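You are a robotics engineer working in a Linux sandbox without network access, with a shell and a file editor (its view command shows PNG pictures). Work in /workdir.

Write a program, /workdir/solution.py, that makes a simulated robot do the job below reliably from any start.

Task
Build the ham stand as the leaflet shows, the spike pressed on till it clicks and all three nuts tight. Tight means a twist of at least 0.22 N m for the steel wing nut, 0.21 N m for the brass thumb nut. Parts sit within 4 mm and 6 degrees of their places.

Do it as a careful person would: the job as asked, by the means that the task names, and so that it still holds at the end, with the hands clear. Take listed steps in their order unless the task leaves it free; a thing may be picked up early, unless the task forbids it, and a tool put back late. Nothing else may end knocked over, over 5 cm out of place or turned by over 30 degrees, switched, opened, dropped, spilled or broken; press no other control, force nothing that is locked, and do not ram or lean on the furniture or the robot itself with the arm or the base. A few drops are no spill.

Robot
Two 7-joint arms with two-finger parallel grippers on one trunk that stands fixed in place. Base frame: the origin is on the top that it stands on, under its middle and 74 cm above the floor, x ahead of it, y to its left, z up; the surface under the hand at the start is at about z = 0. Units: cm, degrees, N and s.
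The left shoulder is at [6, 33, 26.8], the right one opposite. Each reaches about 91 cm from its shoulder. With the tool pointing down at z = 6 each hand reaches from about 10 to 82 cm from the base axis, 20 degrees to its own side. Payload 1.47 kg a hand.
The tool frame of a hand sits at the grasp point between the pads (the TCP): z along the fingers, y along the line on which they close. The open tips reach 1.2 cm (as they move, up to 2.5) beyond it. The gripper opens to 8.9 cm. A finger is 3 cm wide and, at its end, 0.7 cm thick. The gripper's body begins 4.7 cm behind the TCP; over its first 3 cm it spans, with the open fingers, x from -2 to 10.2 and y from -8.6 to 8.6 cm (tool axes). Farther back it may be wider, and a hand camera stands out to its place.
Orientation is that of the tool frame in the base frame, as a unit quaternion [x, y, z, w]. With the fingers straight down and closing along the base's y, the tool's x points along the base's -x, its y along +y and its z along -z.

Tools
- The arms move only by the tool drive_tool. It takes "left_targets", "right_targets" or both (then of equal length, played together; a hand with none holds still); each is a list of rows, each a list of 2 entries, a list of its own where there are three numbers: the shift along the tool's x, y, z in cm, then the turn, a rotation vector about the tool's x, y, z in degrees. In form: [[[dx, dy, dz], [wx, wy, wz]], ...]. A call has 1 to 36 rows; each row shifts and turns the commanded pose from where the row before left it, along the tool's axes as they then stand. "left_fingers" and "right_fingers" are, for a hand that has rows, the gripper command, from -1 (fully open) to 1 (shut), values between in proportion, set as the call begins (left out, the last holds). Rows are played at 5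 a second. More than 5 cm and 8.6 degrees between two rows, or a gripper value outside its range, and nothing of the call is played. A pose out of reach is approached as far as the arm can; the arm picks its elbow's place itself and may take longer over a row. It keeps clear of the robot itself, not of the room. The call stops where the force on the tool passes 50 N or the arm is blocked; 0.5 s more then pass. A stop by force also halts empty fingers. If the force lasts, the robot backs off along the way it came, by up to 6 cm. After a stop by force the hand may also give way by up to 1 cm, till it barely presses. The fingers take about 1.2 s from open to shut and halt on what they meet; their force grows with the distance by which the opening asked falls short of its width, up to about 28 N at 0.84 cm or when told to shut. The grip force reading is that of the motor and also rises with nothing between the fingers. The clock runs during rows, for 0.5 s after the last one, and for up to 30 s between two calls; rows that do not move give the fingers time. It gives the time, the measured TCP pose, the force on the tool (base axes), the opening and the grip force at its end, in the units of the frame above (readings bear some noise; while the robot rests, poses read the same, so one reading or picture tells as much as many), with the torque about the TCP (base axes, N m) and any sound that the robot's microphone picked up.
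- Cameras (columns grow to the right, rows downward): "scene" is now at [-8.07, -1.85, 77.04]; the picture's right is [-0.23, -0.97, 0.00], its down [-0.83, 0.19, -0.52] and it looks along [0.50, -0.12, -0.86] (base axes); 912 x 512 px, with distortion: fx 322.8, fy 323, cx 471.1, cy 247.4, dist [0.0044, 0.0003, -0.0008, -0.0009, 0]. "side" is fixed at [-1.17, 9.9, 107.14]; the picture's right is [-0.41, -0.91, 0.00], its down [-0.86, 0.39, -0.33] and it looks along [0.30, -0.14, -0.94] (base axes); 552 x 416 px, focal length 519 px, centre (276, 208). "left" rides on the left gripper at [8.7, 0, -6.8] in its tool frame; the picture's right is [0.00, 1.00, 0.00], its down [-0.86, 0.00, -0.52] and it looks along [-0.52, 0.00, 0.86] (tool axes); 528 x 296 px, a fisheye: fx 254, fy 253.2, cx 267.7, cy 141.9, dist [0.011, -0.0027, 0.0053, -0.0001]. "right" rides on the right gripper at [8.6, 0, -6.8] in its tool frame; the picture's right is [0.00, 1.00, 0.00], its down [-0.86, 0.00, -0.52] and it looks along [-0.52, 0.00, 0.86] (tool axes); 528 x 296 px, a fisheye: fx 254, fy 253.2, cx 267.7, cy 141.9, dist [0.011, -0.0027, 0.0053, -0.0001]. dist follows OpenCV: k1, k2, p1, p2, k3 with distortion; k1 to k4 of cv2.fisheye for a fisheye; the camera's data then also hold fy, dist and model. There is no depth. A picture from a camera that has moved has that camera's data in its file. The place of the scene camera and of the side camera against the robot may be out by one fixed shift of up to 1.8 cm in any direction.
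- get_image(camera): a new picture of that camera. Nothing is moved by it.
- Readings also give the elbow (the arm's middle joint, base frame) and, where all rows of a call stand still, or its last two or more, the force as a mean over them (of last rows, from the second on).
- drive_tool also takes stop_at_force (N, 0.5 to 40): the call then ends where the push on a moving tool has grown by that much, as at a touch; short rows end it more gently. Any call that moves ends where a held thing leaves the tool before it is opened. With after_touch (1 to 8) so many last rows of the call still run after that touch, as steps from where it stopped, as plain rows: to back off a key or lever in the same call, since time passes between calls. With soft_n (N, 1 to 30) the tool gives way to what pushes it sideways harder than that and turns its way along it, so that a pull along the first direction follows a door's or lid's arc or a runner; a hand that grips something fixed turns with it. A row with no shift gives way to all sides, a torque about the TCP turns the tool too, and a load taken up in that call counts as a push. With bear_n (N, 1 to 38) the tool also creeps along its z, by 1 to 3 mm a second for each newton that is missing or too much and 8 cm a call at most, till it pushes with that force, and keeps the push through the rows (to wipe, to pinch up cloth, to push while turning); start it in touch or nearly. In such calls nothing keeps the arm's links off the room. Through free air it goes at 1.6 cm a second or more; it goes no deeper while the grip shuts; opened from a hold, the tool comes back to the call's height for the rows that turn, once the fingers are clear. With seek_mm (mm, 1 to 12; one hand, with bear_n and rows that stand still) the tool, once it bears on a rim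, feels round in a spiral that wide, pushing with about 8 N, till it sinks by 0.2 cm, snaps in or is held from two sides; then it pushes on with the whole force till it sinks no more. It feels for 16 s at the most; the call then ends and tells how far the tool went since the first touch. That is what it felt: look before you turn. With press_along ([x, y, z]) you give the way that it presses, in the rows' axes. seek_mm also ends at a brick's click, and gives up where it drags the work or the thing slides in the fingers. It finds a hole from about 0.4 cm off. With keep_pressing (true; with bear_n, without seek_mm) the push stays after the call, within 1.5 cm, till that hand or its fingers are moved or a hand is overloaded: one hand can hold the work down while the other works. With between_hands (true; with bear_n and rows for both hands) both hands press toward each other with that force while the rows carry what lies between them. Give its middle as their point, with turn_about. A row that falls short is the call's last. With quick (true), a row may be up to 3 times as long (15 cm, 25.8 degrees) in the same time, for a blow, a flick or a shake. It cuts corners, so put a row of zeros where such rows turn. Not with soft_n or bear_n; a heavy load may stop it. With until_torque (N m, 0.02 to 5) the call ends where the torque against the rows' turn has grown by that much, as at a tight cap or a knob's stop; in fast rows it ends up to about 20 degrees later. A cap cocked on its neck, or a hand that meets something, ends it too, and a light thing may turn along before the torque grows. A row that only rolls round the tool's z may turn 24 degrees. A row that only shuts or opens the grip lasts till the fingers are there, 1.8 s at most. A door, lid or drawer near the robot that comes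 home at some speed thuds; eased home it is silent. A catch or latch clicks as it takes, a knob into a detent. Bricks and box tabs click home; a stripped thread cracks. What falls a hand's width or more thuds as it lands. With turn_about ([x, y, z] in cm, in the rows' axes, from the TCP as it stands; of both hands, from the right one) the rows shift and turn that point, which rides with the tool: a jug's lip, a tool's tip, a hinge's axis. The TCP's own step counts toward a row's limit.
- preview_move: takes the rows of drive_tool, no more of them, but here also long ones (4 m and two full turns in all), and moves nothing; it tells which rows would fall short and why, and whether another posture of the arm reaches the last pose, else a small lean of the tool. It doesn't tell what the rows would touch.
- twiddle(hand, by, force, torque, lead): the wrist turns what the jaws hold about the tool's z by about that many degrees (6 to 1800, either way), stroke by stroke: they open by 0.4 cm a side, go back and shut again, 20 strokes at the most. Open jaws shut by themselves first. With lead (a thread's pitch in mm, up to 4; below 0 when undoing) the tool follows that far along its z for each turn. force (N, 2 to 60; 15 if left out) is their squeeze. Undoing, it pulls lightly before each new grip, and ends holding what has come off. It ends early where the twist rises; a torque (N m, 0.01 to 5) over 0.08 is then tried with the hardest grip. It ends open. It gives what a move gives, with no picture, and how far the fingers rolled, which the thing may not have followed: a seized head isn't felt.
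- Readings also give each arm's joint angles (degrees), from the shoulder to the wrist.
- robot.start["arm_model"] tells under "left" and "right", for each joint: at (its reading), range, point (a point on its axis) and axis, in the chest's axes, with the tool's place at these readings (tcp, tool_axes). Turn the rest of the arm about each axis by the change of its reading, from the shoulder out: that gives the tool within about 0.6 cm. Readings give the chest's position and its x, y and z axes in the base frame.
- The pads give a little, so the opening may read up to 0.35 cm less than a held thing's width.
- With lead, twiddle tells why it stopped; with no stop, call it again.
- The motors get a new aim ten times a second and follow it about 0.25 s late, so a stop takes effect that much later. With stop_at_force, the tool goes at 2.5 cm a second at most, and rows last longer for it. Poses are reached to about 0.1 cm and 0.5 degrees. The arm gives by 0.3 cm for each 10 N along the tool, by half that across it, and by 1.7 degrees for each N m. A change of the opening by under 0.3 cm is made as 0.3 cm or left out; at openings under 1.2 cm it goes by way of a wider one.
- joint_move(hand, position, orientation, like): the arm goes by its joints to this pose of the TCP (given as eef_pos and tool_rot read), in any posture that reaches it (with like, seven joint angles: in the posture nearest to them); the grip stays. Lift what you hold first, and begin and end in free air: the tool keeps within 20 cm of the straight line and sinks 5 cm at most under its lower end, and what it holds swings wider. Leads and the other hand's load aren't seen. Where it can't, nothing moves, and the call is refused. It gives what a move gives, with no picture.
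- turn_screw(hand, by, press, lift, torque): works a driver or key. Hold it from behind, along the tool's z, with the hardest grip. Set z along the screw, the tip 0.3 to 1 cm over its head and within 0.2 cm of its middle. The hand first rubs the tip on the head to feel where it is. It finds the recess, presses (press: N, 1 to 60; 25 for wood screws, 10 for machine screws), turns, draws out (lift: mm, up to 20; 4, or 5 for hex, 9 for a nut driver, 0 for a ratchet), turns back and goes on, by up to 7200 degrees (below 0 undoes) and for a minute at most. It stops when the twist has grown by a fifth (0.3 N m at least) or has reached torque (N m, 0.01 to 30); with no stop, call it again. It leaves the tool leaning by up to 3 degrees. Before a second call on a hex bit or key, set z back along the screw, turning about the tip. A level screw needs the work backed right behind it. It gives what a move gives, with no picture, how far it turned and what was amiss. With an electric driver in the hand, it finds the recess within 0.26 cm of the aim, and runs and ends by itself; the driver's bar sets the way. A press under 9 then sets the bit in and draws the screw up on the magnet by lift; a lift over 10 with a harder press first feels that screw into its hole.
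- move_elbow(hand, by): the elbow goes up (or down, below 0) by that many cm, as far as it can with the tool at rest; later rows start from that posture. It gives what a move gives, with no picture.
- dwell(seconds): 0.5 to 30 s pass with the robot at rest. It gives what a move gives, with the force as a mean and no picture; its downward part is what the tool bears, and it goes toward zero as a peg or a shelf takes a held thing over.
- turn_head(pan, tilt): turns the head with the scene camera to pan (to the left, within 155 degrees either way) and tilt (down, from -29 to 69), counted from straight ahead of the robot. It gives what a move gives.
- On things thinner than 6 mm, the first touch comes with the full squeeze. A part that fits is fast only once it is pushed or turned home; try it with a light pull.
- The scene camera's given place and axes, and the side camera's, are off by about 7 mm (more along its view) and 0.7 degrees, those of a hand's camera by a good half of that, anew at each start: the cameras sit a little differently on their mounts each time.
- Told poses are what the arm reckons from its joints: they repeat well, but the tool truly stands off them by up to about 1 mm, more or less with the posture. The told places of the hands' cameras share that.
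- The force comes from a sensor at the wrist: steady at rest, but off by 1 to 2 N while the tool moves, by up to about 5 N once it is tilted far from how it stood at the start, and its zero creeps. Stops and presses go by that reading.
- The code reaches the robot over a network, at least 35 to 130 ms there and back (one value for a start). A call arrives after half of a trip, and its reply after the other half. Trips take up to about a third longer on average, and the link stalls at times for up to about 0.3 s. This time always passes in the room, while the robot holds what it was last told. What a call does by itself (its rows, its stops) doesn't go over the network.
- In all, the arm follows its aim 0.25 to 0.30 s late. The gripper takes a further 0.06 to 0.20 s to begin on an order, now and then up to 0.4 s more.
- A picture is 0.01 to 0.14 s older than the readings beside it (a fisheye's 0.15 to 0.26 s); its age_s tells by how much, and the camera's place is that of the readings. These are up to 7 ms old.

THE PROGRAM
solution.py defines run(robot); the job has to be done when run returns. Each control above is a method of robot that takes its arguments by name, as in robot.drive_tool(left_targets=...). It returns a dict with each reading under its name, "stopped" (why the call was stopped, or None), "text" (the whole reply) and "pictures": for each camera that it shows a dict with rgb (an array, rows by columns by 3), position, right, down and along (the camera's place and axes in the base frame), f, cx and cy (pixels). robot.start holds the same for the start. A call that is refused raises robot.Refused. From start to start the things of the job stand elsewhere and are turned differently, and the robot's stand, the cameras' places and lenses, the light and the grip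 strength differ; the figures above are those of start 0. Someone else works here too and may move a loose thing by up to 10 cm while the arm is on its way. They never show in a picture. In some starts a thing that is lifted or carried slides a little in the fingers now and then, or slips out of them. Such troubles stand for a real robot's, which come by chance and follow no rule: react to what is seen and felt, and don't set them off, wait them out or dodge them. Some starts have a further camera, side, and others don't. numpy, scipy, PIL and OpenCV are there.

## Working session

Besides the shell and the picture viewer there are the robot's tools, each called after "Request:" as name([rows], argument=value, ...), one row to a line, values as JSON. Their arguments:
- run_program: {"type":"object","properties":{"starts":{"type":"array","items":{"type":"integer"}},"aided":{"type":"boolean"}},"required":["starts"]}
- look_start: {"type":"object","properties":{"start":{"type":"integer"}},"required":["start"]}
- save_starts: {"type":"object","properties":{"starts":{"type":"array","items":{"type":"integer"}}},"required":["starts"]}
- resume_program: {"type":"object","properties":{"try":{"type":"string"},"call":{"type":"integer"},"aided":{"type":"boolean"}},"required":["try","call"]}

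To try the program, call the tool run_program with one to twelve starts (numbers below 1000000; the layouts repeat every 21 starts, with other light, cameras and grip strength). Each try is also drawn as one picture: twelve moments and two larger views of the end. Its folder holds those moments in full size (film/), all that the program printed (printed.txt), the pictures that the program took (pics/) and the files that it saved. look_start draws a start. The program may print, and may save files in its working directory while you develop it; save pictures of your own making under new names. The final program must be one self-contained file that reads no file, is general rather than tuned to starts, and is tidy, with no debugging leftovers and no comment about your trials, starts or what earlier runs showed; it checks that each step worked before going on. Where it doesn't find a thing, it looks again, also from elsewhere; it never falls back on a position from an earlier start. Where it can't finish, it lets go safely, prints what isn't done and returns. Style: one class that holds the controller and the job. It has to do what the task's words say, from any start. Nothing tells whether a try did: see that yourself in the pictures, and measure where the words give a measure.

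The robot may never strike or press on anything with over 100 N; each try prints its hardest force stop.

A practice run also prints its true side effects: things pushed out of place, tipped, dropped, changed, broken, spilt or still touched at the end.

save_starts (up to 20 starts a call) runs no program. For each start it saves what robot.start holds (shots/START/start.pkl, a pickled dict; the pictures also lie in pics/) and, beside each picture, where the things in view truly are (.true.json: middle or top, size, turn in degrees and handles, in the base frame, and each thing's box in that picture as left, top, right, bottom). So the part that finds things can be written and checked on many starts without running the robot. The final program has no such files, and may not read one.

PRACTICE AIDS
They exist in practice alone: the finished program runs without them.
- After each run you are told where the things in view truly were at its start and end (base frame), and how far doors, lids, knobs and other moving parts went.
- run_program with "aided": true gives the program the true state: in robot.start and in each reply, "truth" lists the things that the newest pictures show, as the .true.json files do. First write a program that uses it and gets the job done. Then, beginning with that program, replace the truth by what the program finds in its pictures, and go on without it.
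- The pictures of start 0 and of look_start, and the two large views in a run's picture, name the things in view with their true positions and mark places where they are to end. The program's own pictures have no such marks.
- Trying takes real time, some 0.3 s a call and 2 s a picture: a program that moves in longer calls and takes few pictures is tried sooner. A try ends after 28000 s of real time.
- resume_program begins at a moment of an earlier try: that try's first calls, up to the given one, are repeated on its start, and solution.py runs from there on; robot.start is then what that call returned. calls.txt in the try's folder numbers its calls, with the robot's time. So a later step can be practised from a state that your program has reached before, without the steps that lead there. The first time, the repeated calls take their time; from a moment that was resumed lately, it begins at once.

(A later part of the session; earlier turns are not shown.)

```bash
cd /workdir && ls -la . src dev && wc -l src/*.py dev/*.py && cat src/a_geom.py src/b_robot.py
```

```text
.:
total 112
drwxr-xr-x  9 agent agent  4096 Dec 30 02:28 .
drwxr-xr-x 22 root  root   4096 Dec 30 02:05 ..
drwxr-xr-x  2 agent agent  4096 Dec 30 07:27 dev
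drwxr-xr-x  2 agent agent  4096 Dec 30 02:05 pics
drwxr-xr-x 37 agent agent  4096 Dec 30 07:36 runs
drwxr-xr-x 23 agent agent  4096 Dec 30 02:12 shots
-rw-r--r--  1 agent agent 74161 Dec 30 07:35 solution.py
drwxr-xr-x  2 agent agent  4096 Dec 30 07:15 src
drwxr-xr-x  3 agent agent  4096 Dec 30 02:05 start0
drwxr-xr-x  2 agent agent  4096 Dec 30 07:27 tmp

dev:
total 144
drwxr-xr-x 2 agent agent 4096 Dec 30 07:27 .
drwxr-xr-x 9 agent agent 4096 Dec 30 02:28 ..
-rw-r--r-- 1 agent agent 2111 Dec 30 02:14 base.py
-rw-r--r-- 1 agent agent  789 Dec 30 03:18 cal1.py
-rw-r--r-- 1 agent agent 1359 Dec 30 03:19 cal2.py
-rw-r--r-- 1 agent agent 1975 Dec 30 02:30 carve.py
-rw-r--r-- 1 agent agent 1397 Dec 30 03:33 col.py
-rw-r--r-- 1 agent agent 4445 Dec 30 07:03 devbase.py
-rw-r--r-- 1 agent agent  592 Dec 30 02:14 e1.py
-rw-r--r-- 1 agent agent 1789 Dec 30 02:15 e2.py
-rw-r--r-- 1 agent agent 1952 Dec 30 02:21 e3.py
-rw-r--r-- 1 agent agent 1351 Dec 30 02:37 e4.py
-rw-r--r-- 1 agent agent 2985 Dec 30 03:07 e5.py
-rw-r--r-- 1 agent agent 3283 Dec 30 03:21 e6.py
-rw-r--r-- 1 agent agent 3190 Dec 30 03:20 fit1.py
-rw-r--r-- 1 agent agent 2514 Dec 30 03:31 fit2.py
-rw-r--r-- 1 agent agent  332 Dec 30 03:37 head_tmp.py
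-rw-r--r-- 1 agent agent 1058 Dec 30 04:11 lib.py
-rw-r--r-- 1 agent agent 5190 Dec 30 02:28 meas.py
-rw-r--r-- 1 agent agent  319 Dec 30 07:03 mk.sh
-rw-r--r-- 1 agent agent  733 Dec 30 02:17 mont.py
-rw-r--r-- 1 agent agent 1300 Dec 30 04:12 off.py
-rw-r--r-- 1 agent agent 1819 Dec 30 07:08 ov.py
-rw-r--r-- 1 agent agent  221 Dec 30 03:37 par.sh
-rw-r--r-- 1 agent agent  702 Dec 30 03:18 pk.py
-rw-r--r-- 1 agent agent 1781 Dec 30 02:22 rect.py
-rw-r--r-- 1 agent agent 1058 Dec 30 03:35 t1.py
-rw-r--r-- 1 agent agent 1637 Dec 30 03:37 t2.py
-rw-r--r-- 1 agent agent 1336 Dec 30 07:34 t3.py
-rw-r--r-- 1 agent agent 1295 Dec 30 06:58 t4.py
-rw-r--r-- 1 agent agent  710 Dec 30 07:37 t5.py
-rw-r--r-- 1 agent agent  938 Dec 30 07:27 t6.py
-rw-r--r-- 1 agent agent  475 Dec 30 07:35 x1.py
-rw-r--r-- 1 agent agent 1272 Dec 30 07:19 x2.py

src:
total 88
drwxr-xr-x 2 agent agent  4096 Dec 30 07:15 .
drwxr-xr-x 9 agent agent  4096 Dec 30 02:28 ..
-rw-r--r-- 1 agent agent  7527 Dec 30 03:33 a_geom.py
-rw-r--r-- 1 agent agent  3419 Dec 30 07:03 b_robot.py
-rw-r--r-- 1 agent agent  3301 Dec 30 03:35 c2_pictures.py
-rw-r--r-- 1 agent agent   789 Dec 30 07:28 c3_head.py
-rw-r--r-- 1 agent agent  6383 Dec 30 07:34 c_parts.py
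-rw-r--r-- 1 agent agent 19673 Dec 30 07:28 d_arm.py
-rw-r--r-- 1 agent agent 14304 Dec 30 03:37 e_vision.py
-rw-r--r-- 1 agent agent  7790 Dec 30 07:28 f_plan.py
-rw-r--r-- 1 agent agent  3202 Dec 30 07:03 g_track.py
-rw-r--r-- 1 agent agent  2853 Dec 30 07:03 h_job.py
   178 src/a_geom.py
    74 src/b_robot.py
    62 src/c2_pictures.py
    19 src/c3_head.py
   122 src/c_parts.py
   372 src/d_arm.py
   242 src/e_vision.py
   122 src/f_plan.py
    62 src/g_track.py
    59 src/h_job.py
    38 dev/base.py
    13 dev/cal1.py
    20 dev/cal2.py
    35 dev/carve.py
    20 dev/col.py
    67 dev/devbase.py
    14 dev/e1.py
    33 dev/e2.py
    32 dev/e3.py
    28 dev/e4.py
    52 dev/e5.py
    59 dev/e6.py
    38 dev/fit1.py
    27 dev/fit2.py
     6 dev/head_tmp.py
    14 dev/lib.py
    76 dev/meas.py
    14 dev/mont.py
    22 dev/off.py
    29 dev/ov.py
    12 dev/pk.py
    29 dev/rect.py
    17 dev/t1.py
    25 dev/t2.py
    22 dev/t3.py
    19 dev/t4.py
     9 dev/t5.py
    18 dev/t6.py
     7 dev/x1.py
    25 dev/x2.py
  2132 total
"""Builds the ham stand with two arms. Lengths are in cm, angles in degrees, forces in N."""
from types import SimpleNamespace as Record

import cv2
import numpy as np
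from scipy.sparse.csgraph import dijkstra
from scipy.spatial import ConvexHull
from scipy.spatial.transform import Rotation

X, Y, Z = np.eye(3)


def unit(vectors):
    vectors = np.asarray(vectors, float)
    return vectors / (np.linalg.norm(vectors, axis=-1, keepdims=True) + 1e-12)


def pose(at=(0, 0, 0), axes=None):
    matrix = np.eye(4)
    matrix[:3, 3] = at
    if axes is not None:
        matrix[:3, :3] = axes
    return matrix


def shift(x=0.0, y=0.0, z=0.0):
    return pose((x, y, z))


def turn(axis, degrees):
    return pose(axes=Rotation.from_rotvec(unit(axis) * degrees, degrees=True).as_matrix())


def inverse(matrix):
    return np.linalg.inv(matrix)


def upended(up):
    """The turn that points this direction of a frame straight up."""
    axis = np.cross(up, Z)
    return turn(axis if axis.any() else Y, np.degrees(np.arccos(np.clip(unit(up)[2], -1, 1))))


def carry(matrix, points):
    """Points of a frame, expressed in the frame that the pose (or each of many) is given in."""
    return points @ np.swapaxes(matrix[..., :3, :3], -1, -2) + matrix[..., None, :3, 3]


def turn_between(first, second):
    """Rotation vector from one pose to another, in the first one's axes."""
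    return Rotation.from_matrix(first[:3, :3].T @ second[:3, :3]).as_rotvec(degrees=True)


def gap_between(first, second):
    """Distance and angle between two poses."""
    return (np.linalg.norm(first[:3, 3] - second[:3, 3]),
            np.linalg.norm(turn_between(first, second)))


def nudged(matrix, step):
    """The pose shifted by step[:3] and turned about its own origin by step[3:] (radians)."""
    return pose(matrix[:3, 3] + step[:3],
                Rotation.from_rotvec(step[3:]).as_matrix() @ matrix[:3, :3])


def solid(corners, odd=False):
    """A convex body with its faces and edges; an odd one is not of its thing's main colour."""
    corners = np.array(corners, float).reshape(-1, 3)
    hull = ConvexHull(corners)
    edges = []
    for face, others in enumerate(hull.neighbors):
        for k, other in enumerate(others):
            first, second = hull.equations[face, :3], hull.equations[other, :3]
            if other > face and first @ second < 0.9999:
                start, end = corners[np.delete(hull.simplices[face], k)]
                edges.append((start, end, first, second))
    return Record(corners=corners[hull.vertices], edges=edges, odd=odd,
                  triangles=corners[hull.simplices], normals=hull.equations[:, :3],
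                  planes=np.unique(hull.equations.round(5), axis=0))


def box(xs, ys, zs, odd=False):
    return solid([(x, y, z) for x in xs for y in ys for z in zs], odd)


def slab(outline, axis, ends, odd=False):
    """A flat outline, drawn out along the axis with this index."""
    return solid([np.insert(np.array(point, float), axis, end)
                  for point in outline for end in ends], odd)


def circle(radius, z, x=0.0, y=0.0, sides=24):
    angles = np.arange(sides) * 2 * np.pi / sides
    return np.c_[x + radius * np.cos(angles), y + radius * np.sin(angles), np.full(sides, z)]


def lathe(profile, odd=False, x=0.0, y=0.0, sides=24):
    return solid([circle(radius, z, x, y, sides) for radius, z in profile], odd)


def rectangle(x, length, width, z, bevel=0.0):
    a, b = length / 2, width / 2
    quarter = [(a, b)]
    if bevel:
        quarter = [(a - bevel + bevel * np.cos(t), b - bevel + bevel * np.sin(t))
                   for t in np.linspace(0, np.pi / 2, 4)]
    half = quarter + [(-u, v) for u, v in quarter[::-1]]
    return np.array([(x + u, v, z) for u, v in half + [(-u, -v) for u, v in half]])


def depth_in(body, points):
    """How deep points lie in a convex body; negative outside, and then at most their distance."""
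    return -(points @ body.planes[:, :3].T + body.planes[:, 3]).max(axis=-1)


def shadowed(model, eye, points, margin):
    """Which points the model, grown by a margin, hides from an eye; all in the model's frame."""
    rays = points - eye
    nearest = np.clip(rays @ (model.middle - eye) / (rays ** 2).sum(axis=1), 0, 1)
    near = np.flatnonzero(np.linalg.norm(eye + nearest[:, None] * rays - model.middle, axis=1)
                          < model.radius + 2 * abs(margin))
    hidden = np.zeros(len(points), bool)
    for body in model.solids if len(near) else ():
        outside = body.planes[:, :3] @ eye + body.planes[:, 3] - margin
        closing = -rays[near] @ body.planes[:, :3].T + 1e-12
        crossing = outside / closing
        hidden[near] |= (np.where(closing > 0, crossing, 0).max(axis=1, initial=0)
                         < np.where(closing < 0, crossing, 1).min(axis=1, initial=1))
    return hidden


def edge_points(solids, rims, spacing):
    """Rows of point, direction, the two faces' normals and sharpness, along all open edges."""
    lines = [(*edge, body) for body in solids for edge in body.edges]
    for points, normal in rims:
        lines += [(a, b, normal, normal, None) for a, b in zip(points, np.roll(points, 1, axis=0))]
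    rows = []
    for start, end, first, second, body in lines:
        count = max(1, round(np.linalg.norm(end - start) / spacing))
        points = start + np.outer((np.arange(count) + 0.5) / count, end - start)
        keep = np.ones(count, bool)
        for face, other in ((first, second), (second, first)) if body else ():
            beyond = points + 0.04 * unit(other - face * (face @ other)) - 0.01 * face
            for neighbour in solids:
                if neighbour is not body:
                    keep &= depth_in(neighbour, beyond) < 0
        sharp = body is None or first @ second < 0.8
        rows += [np.r_[point, unit(end - start), first, second, sharp] for point in points[keep]]
    return np.array(rows)


def skin_points(solids, count=260):
    """Points spread over the faces of the bodies that have the thing's own colour, and normals."""
    own = [body for body in solids if not body.odd]
    triangles = np.vstack([body.triangles for body in own])
    normals = np.vstack([body.normals for body in own])
    sides = triangles[:, 1:] - triangles[:, :1]
    areas = np.cumsum(np.linalg.norm(np.cross(sides[:, 0], sides[:, 1]), axis=1))
    chosen = np.searchsorted(areas, (np.arange(count) + 0.5) / count * areas[-1])
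    shares = np.arange(count)[:, None] * (0.7549, 0.5698) % 1
    shares = np.where(shares.sum(axis=1, keepdims=True) > 1, 1 - shares, shares)
    return triangles[chosen, 0] + (shares[..., None] * sides[chosen]).sum(axis=1), normals[chosen]


def shape(solids, rims=(), spacing=0.2):
    """A thing's model: convex bodies, and points on their faces, edges and the rims of holes.

    A rim is a closed line and the normal of the face that it lies in.
    """
    rows = edge_points(solids, rims, spacing)
    skin, facing = skin_points(solids)
    corners = np.vstack([body.corners for body in solids])
    middle = (corners.min(axis=0) + corners.max(axis=0)) / 2
    _, sparse = np.unique(np.floor(rows[:, :3] / 0.6), axis=0, return_index=True)
    return Record(solids=solids, corners=corners, middle=middle, skin=skin, facing=facing,
                  points=rows[:, :3], tangents=rows[:, 3:6], probes=rows[sparse, :3],
                  normals=rows[:, 6:12].reshape(-1, 2, 3), sharp=rows[:, 12] > 0,
                  radius=np.linalg.norm(corners - middle, axis=1).max())
HANDS = ("left", "right")
DOWN = turn(Y, 180)
OPEN = 8.89
STILL = [[0, 0, 0], [0, 0, 0]]
EYE = np.array([8.65, 0.0, -6.8])
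EYE_TILT = 31.0
PARKED = np.array([0, -25, 0, 100, 0, 105, 0.0])
SWIVELS = ((0, 0), (30, 0), (-30, 0), (60, 0), (-60, 0), (45, 1), (-45, 1), (70, 1), (-70, 1))
BERTH = 3.0
GAPE = 1.6
HOVER = 7.0
LIFT = 5.0
MOUNT_SPREAD = (0.6, 0.6, 0.6, 0.012, 0.012, 0.012)
RESTING = (2, 2, 0.05, 0.2, 0.2, 20)
STANDING = (0.5, 0.5, 0.05, 0.1, 0.1, 1)
SEATED = (0.3, 0.3, 0.05, 0.4, 0.4, 1)
HELD = (0.3, 0.04, 0.1, 0.4, 2, 0.4)
TABLE_AREA = ((-15, -105), (100, 105))

# Balls (link, x, y, z, radius) round the right arm as it points straight up, from its shoulder.
ARM_BALLS = np.array([
    (0, 0, 0, -24, 6.3), (0, -7, 0, -24, 3.5), (0, 0, 0, -17, 5.0), (1, 0, 0, -11, 5.0),
    (1, 0, 0, -5.5, 5.0), (1, 0, 0, 0, 5.4), (2, 0, 7.5, 0, 5.0), (2, 0, 7.5, 6, 5.0),
    (2, 0, 6, 11, 5.2), (2, 0, 1, 11, 5.4), (2, 0, 0, 17, 5.0), (3, 1, 0, 22, 5.0),
    (3, 5.25, 0, 29.3, 5.4), (4, 5.25, -6.5, 29.3, 4.8), (4, 1.5, -6.5, 34, 4.8),
    (4, -2.5, -4.5, 39, 4.8), (4, -2.5, 0, 40, 4.8), (4, -2.5, 0, 46, 4.6),
    (5, -2.5, -1, 51, 4.6), (5, -2.5, -5.5, 55, 4.0), (5, -2.5, -7, 59.5, 3.6),
    (5, -2.5, -6.5, 63.6, 4.0), (6, -2.5, 0, 63.6, 4.6), (6, -8.5, 0, 64.5, 5.0),
    (6, -10.1, 0, 70, 4.4)])
# Balls (x, y, z, radius) round the gripper in the tool frame, and round the trunk.
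HAND_BALLS = np.array([
    (0, 0, -14.5, 4.6), (0, 2, -10.5, 3.9), (0, -2, -10.5, 3.9), (0, 2.6, -6.5, 3.3),
    (0, -2.6, -6.5, 3.3), (-4.2, 0, -10.2, 3.0), (5.5, 0, -11, 1.6), (9.5, 0, -8.5, 2.4)])
TRUNK_BALLS = np.array([(0, 0, 2, 5.6), (1.5, 0, 6.5, 5.2), (-5, 0, 9, 5.0)]
                       + [(-2 - z / 10, 0, z, 3.6) for z in range(11, 80, 4)])


def viewpoint(target, heading, lean, distance):
    """The tool's pose whose camera looks at a target from so far off, leaning to this heading."""
    return (pose(target) @ turn(Z, heading) @ turn(Y, lean) @ shift(z=distance)
            @ turn(Z, 180) @ turn(Y, EYE_TILT) @ DOWN @ pose(-EYE))


def fingertip(width):
    """How far the tips reach beyond the TCP: the fingers swing on links."""
    return np.sqrt(5.5 ** 2 - (width / 2 - 0.9) ** 2) - 3.0


def finger_bodies(width):
    tip, inner = fingertip(width), width / 2
    bodies = [solid([(a * x, b * y, z) for x, y, z in ((2.9, 5.1, -4.7), (3.9, 4.7, -15.5))
                     for a in (1, -1) for b in (1, -1)])]
    for side in (1, -1):
        knuckle = [(1.6, inner + 0.1, tip - 4.1), (1.6, inner + 1.6, tip - 3.9),
                   (0.9, 5.1 + 0.4 * width, tip - 6.0), (0.9, 5.1 + 0.4 * width, tip - 8.0),
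                   (1.6, inner * 0.6 + 0.4, -4.9)]
        bodies += [box((-1.55, 1.55), (side * inner, side * (inner + 0.7)), (tip - 4.1, tip)),
                   box((-1.3, 1.3), (side * (inner + 0.7), side * (inner + 1.35)),
                       (tip - 4.1, tip - 1.25)),
                   solid([(s * x, side * y, z) for x, y, z in knuckle for s in (1, -1)])]
    return bodies


def fingers(width):
    return shape(finger_bodies(width), spacing=0.7)


def gripper(width):
    camera = [(7.7, -7.9), (10.2, -6.5), (11.5, -8.7), (9.0, -10.2)]
    stalk = [(3.5, -11.6), (8.2, -8.7), (8.8, -9.8), (3.5, -13.0)]
    return shape(finger_bodies(width) + [box((-6.1, -3), (-2.1, 2.1), (-12, -8.3)),
                 slab(camera, 1, (-1.6, 1.6)), slab(stalk, 1, (-0.6, 0.6))], spacing=0.7)
```

```bash
cd /workdir && cat src/c_parts.py src/c2_pictures.py src/c3_head.py
```

```text
# The parts. Each has its origin under its middle, as it stands in the finished ham stand.
BOARD_TOP = 3.1
STUDS = (-16.5, -9.2)
RODS = (-4.3, 4.3)
MORTISE = 12.5
TENON = 1.7


def holds(point, axis, width, cost=0.0):
    """The tool's poses in a part's frame that shut the fingers on a point, and their costs."""
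    axis = unit(axis)
    forward = unit(np.cross(axis, Z + 1e-6 * Y))
    tools, costs = [], []
    for side in (1, -1):
        square = pose(point, np.c_[side * forward, side * axis, np.cross(forward, axis)])
        for angle in range(0, 360, 5):
            for depth, shallow in ((1.5, 0), (1.0, 0.3), (0.6, 0.7), (0.35, 1.5)):
                for aside in (0, 0.5, -0.5, 1, -1):
                    tools.append(square @ turn(Y, angle) @ shift(aside, 0, depth - fingertip(width)))
                    costs.append(cost + shallow + 1.2 * abs(aside))
    return Record(tools=np.array(tools), costs=np.array(costs), width=width)


def kind(name, colour, model, turns=1, ups=(Z,), grips=(), entry=0.0, pitch=0.0):
    """A sort of part: its look, its symmetry, how it can rest and how it can be gripped.

    It looks the same in so many turns about z, and rests with one of the ups on top. A grip is a
    point, the line on which the fingers close there, and the width. It meets what takes it at the
    height entry over its seat.
    """
    rests = []
    for up in ups:
        tipped = upended(up)
        x, y, _ = carry(tipped, model.middle[None])[0]
        rests.append(shift(-x, -y, -carry(tipped, model.corners)[:, 2].min()) @ tipped)
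    return Record(name=name, colour=colour, shape=model, rests=rests, entry=entry, pitch=pitch,
                  grips=[holds(*grip) for grip in grips],
                  symmetries=np.array([turn(Z, 360 * k / turns) for k in range(turns)]))


def holes(radius, z, places):
    return [(circle(radius, z, x, y), Z) for x, y in places]


def mirrored(outline, axis, ends):
    return [slab([(side * y, z) for y, z in outline], axis, ends) for side in (1, -1)]


ROD_PLACES = [(0, y) for y in RODS]
BOARD = kind("board", "wood", shape(
    [box((-21, 21), (-7.5, 7.5), (0.32, BOARD_TOP)), box((-18, 18), (-5, 5), (0, 0.32), True)]
    + [lathe([(0.37, BOARD_TOP), (0.37, 4.2), (0.3, 4.4)], True, x, sides=12) for x in STUDS],
    [(rectangle(x, length, width, BOARD_TOP), Z) for x, length, width in (
        (-1.2, 9.1, 5.7), (MORTISE, 2.88, 6.88),
        (MORTISE - 4.24, 4.06, 1.66), (MORTISE + 4.24, 4.06, 1.66))], 0.3))
LEAFLET = kind("leaflet", "pale", shape(
    [slab([(-9.65, 0), (3.75, 26.5), (9.65, 0)], 0, (-21, 21))], spacing=0.6))
CRADLE = kind("cradle", "black", shape(
    [box((-5.64, 5.64), (-2.19, 2.19), (0, 0.38))]
    + mirrored([(1.8, 0.37), (5.8, 4.58), (6.19, 4.2), (2.19, 0.0)], 0, (-5.64, -0.68)),
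    holes(0.465, 0.38, [(-3.15, 0), (4.15, 0)])),
    grips=[((-3.16, side * 4.1, 2.4), X, 4.96) for side in (1, -1)], entry=1.3)
SPIKE = kind("spike", "steel", shape(
    [lathe([(0.8, 0), (0.8, 1.45), (0.14, 3.2)])], [(circle(0.41, 0), -Z)]),
    turns=12, ups=(X, Z), entry=0.9,
    grips=[((0, 0, 0.95), Y, 1.6), ((0, 0, 1.6), Z, 3.2, 3), ((0, -0.33, 1.6), (0, 1, 1.73), 3.24, 5)]
    + [((0, 0.33, 1.6), (0, -1, 1.73), 3.24, 5)])
THUMB_NUT = kind("brass thumb nut", "brass", shape(
    [lathe([(1.61, 0.6), (1.61, 1.8)], sides=10), lathe([(0.88, 0), (0.88, 0.6)])],
    holes(0.4, 1.8, [(0, 0)])), turns=10, ups=(Z, -Z, Y), grips=[((0, 0, 1.3), Y, 3.06)],
    entry=0.9, pitch=0.125)
CUP = kind("drip cup", "red", shape(
    [solid([rectangle(0, 8.7, 5.3, 0, 0.8), rectangle(0, 8.88, 5.5, 3.38, 0.8)])],
    [(rectangle(0, 8.32, 4.95, 3.38, 0.5), Z)]),
    turns=2, ups=(Z, -Z, Y), grips=[((0, 0, 2.9), Y, 5.5)], entry=1.5)
UPRIGHT = kind("upright", "wood", shape(
    [box((-1.4, 1.4), (-3.4, 3.4), (0, TENON)),
     slab([(-4.15, TENON), (4.15, TENON), (5.6, 16.7), (-5.6, 16.7)], 0, (-1.39, 1.39))]
    + [lathe(profile, True, y=y, sides=12) for y in RODS for profile in (
        [(0.36, 16.7), (0.36, 22.45)], [(0.4, 22.45), (0.4, 24.1), (0.28, 24.3)])], spacing=0.3),
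    turns=2, ups=(Z, X), grips=[((0, 0, 15.7), X, 2.8)], entry=TENON)
BRACE = kind("brace", "brown", shape(
    [box((-1.98, 1.98), (-0.79, 0.79), (0, TENON)),
     slab([(-2.79, TENON), (-2.79, 9.1), (-1.57, 9.1), (2.77, 2.9), (2.77, TENON)], 1,
          (-0.79, 0.79))]), ups=(Z, Y, -Y), entry=TENON,
    grips=[((-0.5, 0, 5.4), Y, 1.6), ((1.3, 0, 3.6), Y, 1.6)])
SADDLE = kind("saddle", "brown", shape(
    [box((-1.69, 1.69), (-5.78, 5.78), (0, 1.19))]
    + mirrored([(0.35, 1.19), (3.0, 1.19), (3.0, 2.98), (2.5, 2.98)], 0, (-1.69, 1.69)),
    holes(0.47, 1.19, ROD_PLACES)),
    turns=2, ups=(Z, X, -Z), grips=[((0, 0, 0.9), X, 3.4)], entry=7.6)
SPACER = kind("spacer", "steel", shape(
    [lathe([(0.9, 0), (0.9, 4.4)])], holes(0.425, 4.4, [(0, 0)]) + [(circle(0.425, 0), -Z)]),
    turns=12, ups=(Z, X), grips=[((0, 0, 3.3), Y, 1.8)], entry=6.4)
BAR = kind("clamp bar", "steel", shape(
    [box((-1.41, 1.41), (-5.8, 5.8), (0.73, 1.5)), box((-1.1, 1.1), (-2.7, 2.7), (0, 0.73), True)],
    holes(0.455, 1.5, ROD_PLACES)),
    turns=2, ups=(Z, -Z), grips=[((0, 0, 1.1), X, 2.8)], entry=2.0)
WING_NUT = kind("wing nut", "steel", shape(
    [lathe([(0.86, 0), (0.86, 1.31)])]
    + mirrored([(0.7, 0.31), (1.52, 0.65), (2.09, 1.53), (1.89, 2.39), (1.27, 2.26), (0.7, 1.31)],
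               0, (-0.2, 0.2)),
    holes(0.42, 1.31, [(0, 0)]) + [(circle(0.43, 0), -Z)], 0.15),
    turns=2, ups=(X, Z), entry=1.2, pitch=0.125,
    grips=[((0, 0, 0.9), X, 1.72), ((0, 0, 1.53), Y, 4.18), ((0, 0, 1.2), Z, 2.39, 3)]
    + [((0, side * 0.4, 1.3), (0, side, 1), 3.64, 4) for side in (1, -1)])

# The leaflet's steps: the part, the part that takes it, and its seat in that one's frame.
STEPS = [
    (CRADLE, BOARD, shift(-13.35, 0, BOARD_TOP)),
    (SPIKE, BOARD, shift(STUDS[0], 0, BOARD_TOP + 0.4)),
    (THUMB_NUT, BOARD, shift(STUDS[1], 0, BOARD_TOP + 0.4)),
    (CUP, BOARD, shift(-1.2, 0, BOARD_TOP - 1.5)),
    (UPRIGHT, BOARD, shift(MORTISE, 0, BOARD_TOP - TENON)),
    (BRACE, BOARD, shift(MORTISE - 4.24, 0, BOARD_TOP - TENON) @ turn(Z, 180)),
    (BRACE, BOARD, shift(MORTISE + 4.24, 0, BOARD_TOP - TENON)),
    (SADDLE, UPRIGHT, shift(z=16.7)),
    *[(SPACER, UPRIGHT, shift(0, y, 17.9)) for y in RODS],
    (BAR, UPRIGHT, shift(z=21.57)),
    *[(WING_NUT, UPRIGHT, shift(0, y, 23.07)) for y in RODS]]


# Each material's ranges of warmth, greenness and lightness: logarithms against the blue table.
MATERIALS = {
    "table": ((-0.25, 0.16), (-0.07, 0.07), (-0.8, 0.4)),
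    "wood": ((0.7, 1.4), (-0.055, 0.07), (-0.8, 1.0)),
    "brown": ((0.56, 1.4), (-0.2, -0.05), (-1.8, -0.15)),
    "red": ((0.7, 3.0), (-1.5, -0.22), (-2.0, 0.5)),
    "brass": ((0.7, 3.0), (0.075, 1.0), (-1.2, 1.0)),
    "black": ((0.27, 0.56), (-0.12, 0.03), (-2.0, -0.22)),
    "steel": ((0.17, 0.62), (-0.1, 0.04), (0.13, 2.0)),
    "pale": ((0.3, 1.5), (-0.3, 0.2), (-1.0, 2.0))}


def material_maps(rgb):
    """For each material, how surely each pixel shows it, from 0 to 1."""
    logs = np.log(cv2.GaussianBlur(rgb.astype(np.float32), (0, 0), 0.7) + 6)
    blueness = np.where(logs[..., 1] > np.log(45), logs[..., 2] - logs[..., 0], -1)
    table = np.median(logs[blueness >= np.percentile(blueness, 98) - 0.15], axis=0)
    red, green, blue = np.moveaxis(logs - table, 2, 0)
    features = (red - blue, green - (red + blue) / 2, (red + green + blue) / 3)
    return {name: np.prod([np.clip(0.5 + np.minimum(value - low, high - value) / blur, 0, 1)
                           for value, (low, high), blur in zip(features, ranges, (0.14, 0.04, 0.2))],
                          axis=0) for name, ranges in MATERIALS.items()}


def pixels(lens, points):
    """Where points of a fisheye camera's own frame lie in its picture."""
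    off_axis = np.hypot(points[..., 0], points[..., 1]) + 1e-9
    angle = np.arctan2(off_axis, points[..., 2])
    scale = angle * np.polyval([*lens["dist"][::-1], 1], angle ** 2) / off_axis
    return points[..., :2] * scale[..., None] * (lens["f"], lens["fy"]) + (lens["cx"], lens["cy"])


def sight_lines(lens, places):
    """The directions, in a fisheye camera's own frame, that pixels look along."""
    flat = (places - (lens["cx"], lens["cy"])) / (lens["f"], lens["fy"])
    angle = radius = np.linalg.norm(flat, axis=-1, keepdims=True)
    for _ in range(4):
        angle = radius / np.polyval([*lens["dist"][::-1], 1], angle ** 2)
    return np.concatenate([unit(flat) * np.sin(angle), np.cos(angle)], axis=-1)


def sample(image, places, smooth=cv2.INTER_LINEAR):
    """The image at a table of pixel places; zero beyond its border."""
    return cv2.remap(image, places.astype(np.float32), None, smooth)


def nearest_edges(image, places, across, window):
    """How far across its line each place lies from the picture's edge there, and how clear it is."""
    steps = np.arange(-window - 1.5, window + 1.6, 0.5)
    lines = places[:, None] + steps[:, None] * across[:, None]
    along = across[:, None, ::-1] * (0.8, -0.8)
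    profile = sum(sample(image, lines + k * along, cv2.INTER_CUBIC) for k in (-1, 0, 1)) / 3
    slope = np.linalg.norm(profile[:, 3:] - profile[:, :-3], axis=2) / 1.5
    steps = (steps[4:-1] + steps[1:-4]) / 2
    before, here, after = slope[:, :-2], slope[:, 1:-1], slope[:, 2:]
    merit = here * ((here >= before) & (here > after)) * np.exp(-(steps / window) ** 2 / 0.72)
    best = np.arange(len(places)), merit.argmax(axis=1)
    fraction = 0.25 * (before - after) / np.minimum(before - 2 * here + after, -1e-6)
    return (steps[best[1]] + np.clip(fraction[best], -0.5, 0.5),
            np.clip((here[best] - 3) / 12, 0, 1) * (merit[best] > 0))


class HamStand:
    """Finds the parts with the hands' cameras and builds the stand, step by step."""

    def __init__(self, robot):
        self.robot = robot
        self.readings = dict(robot.start)
        self.arms = {hand: self.read_arm(hand) for hand in HANDS}
        self.mounts = {hand: np.eye(4) for hand in HANDS}
        self.calibrated = set()
        self.grippers, self.barred = {}, []
        self.settled, self.parking = True, False
        self.table = Record(pose=np.eye(4), half=np.array([150, 150]))
        self.things = [Record(kind=kind, shape=kind.shape, pose=None, hand=None, grip=None,
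                              host=None, seat=None)
                       for kind in [BOARD, LEAFLET] + [step[0] for step in STEPS]]
        self.board = self.things[0]
```

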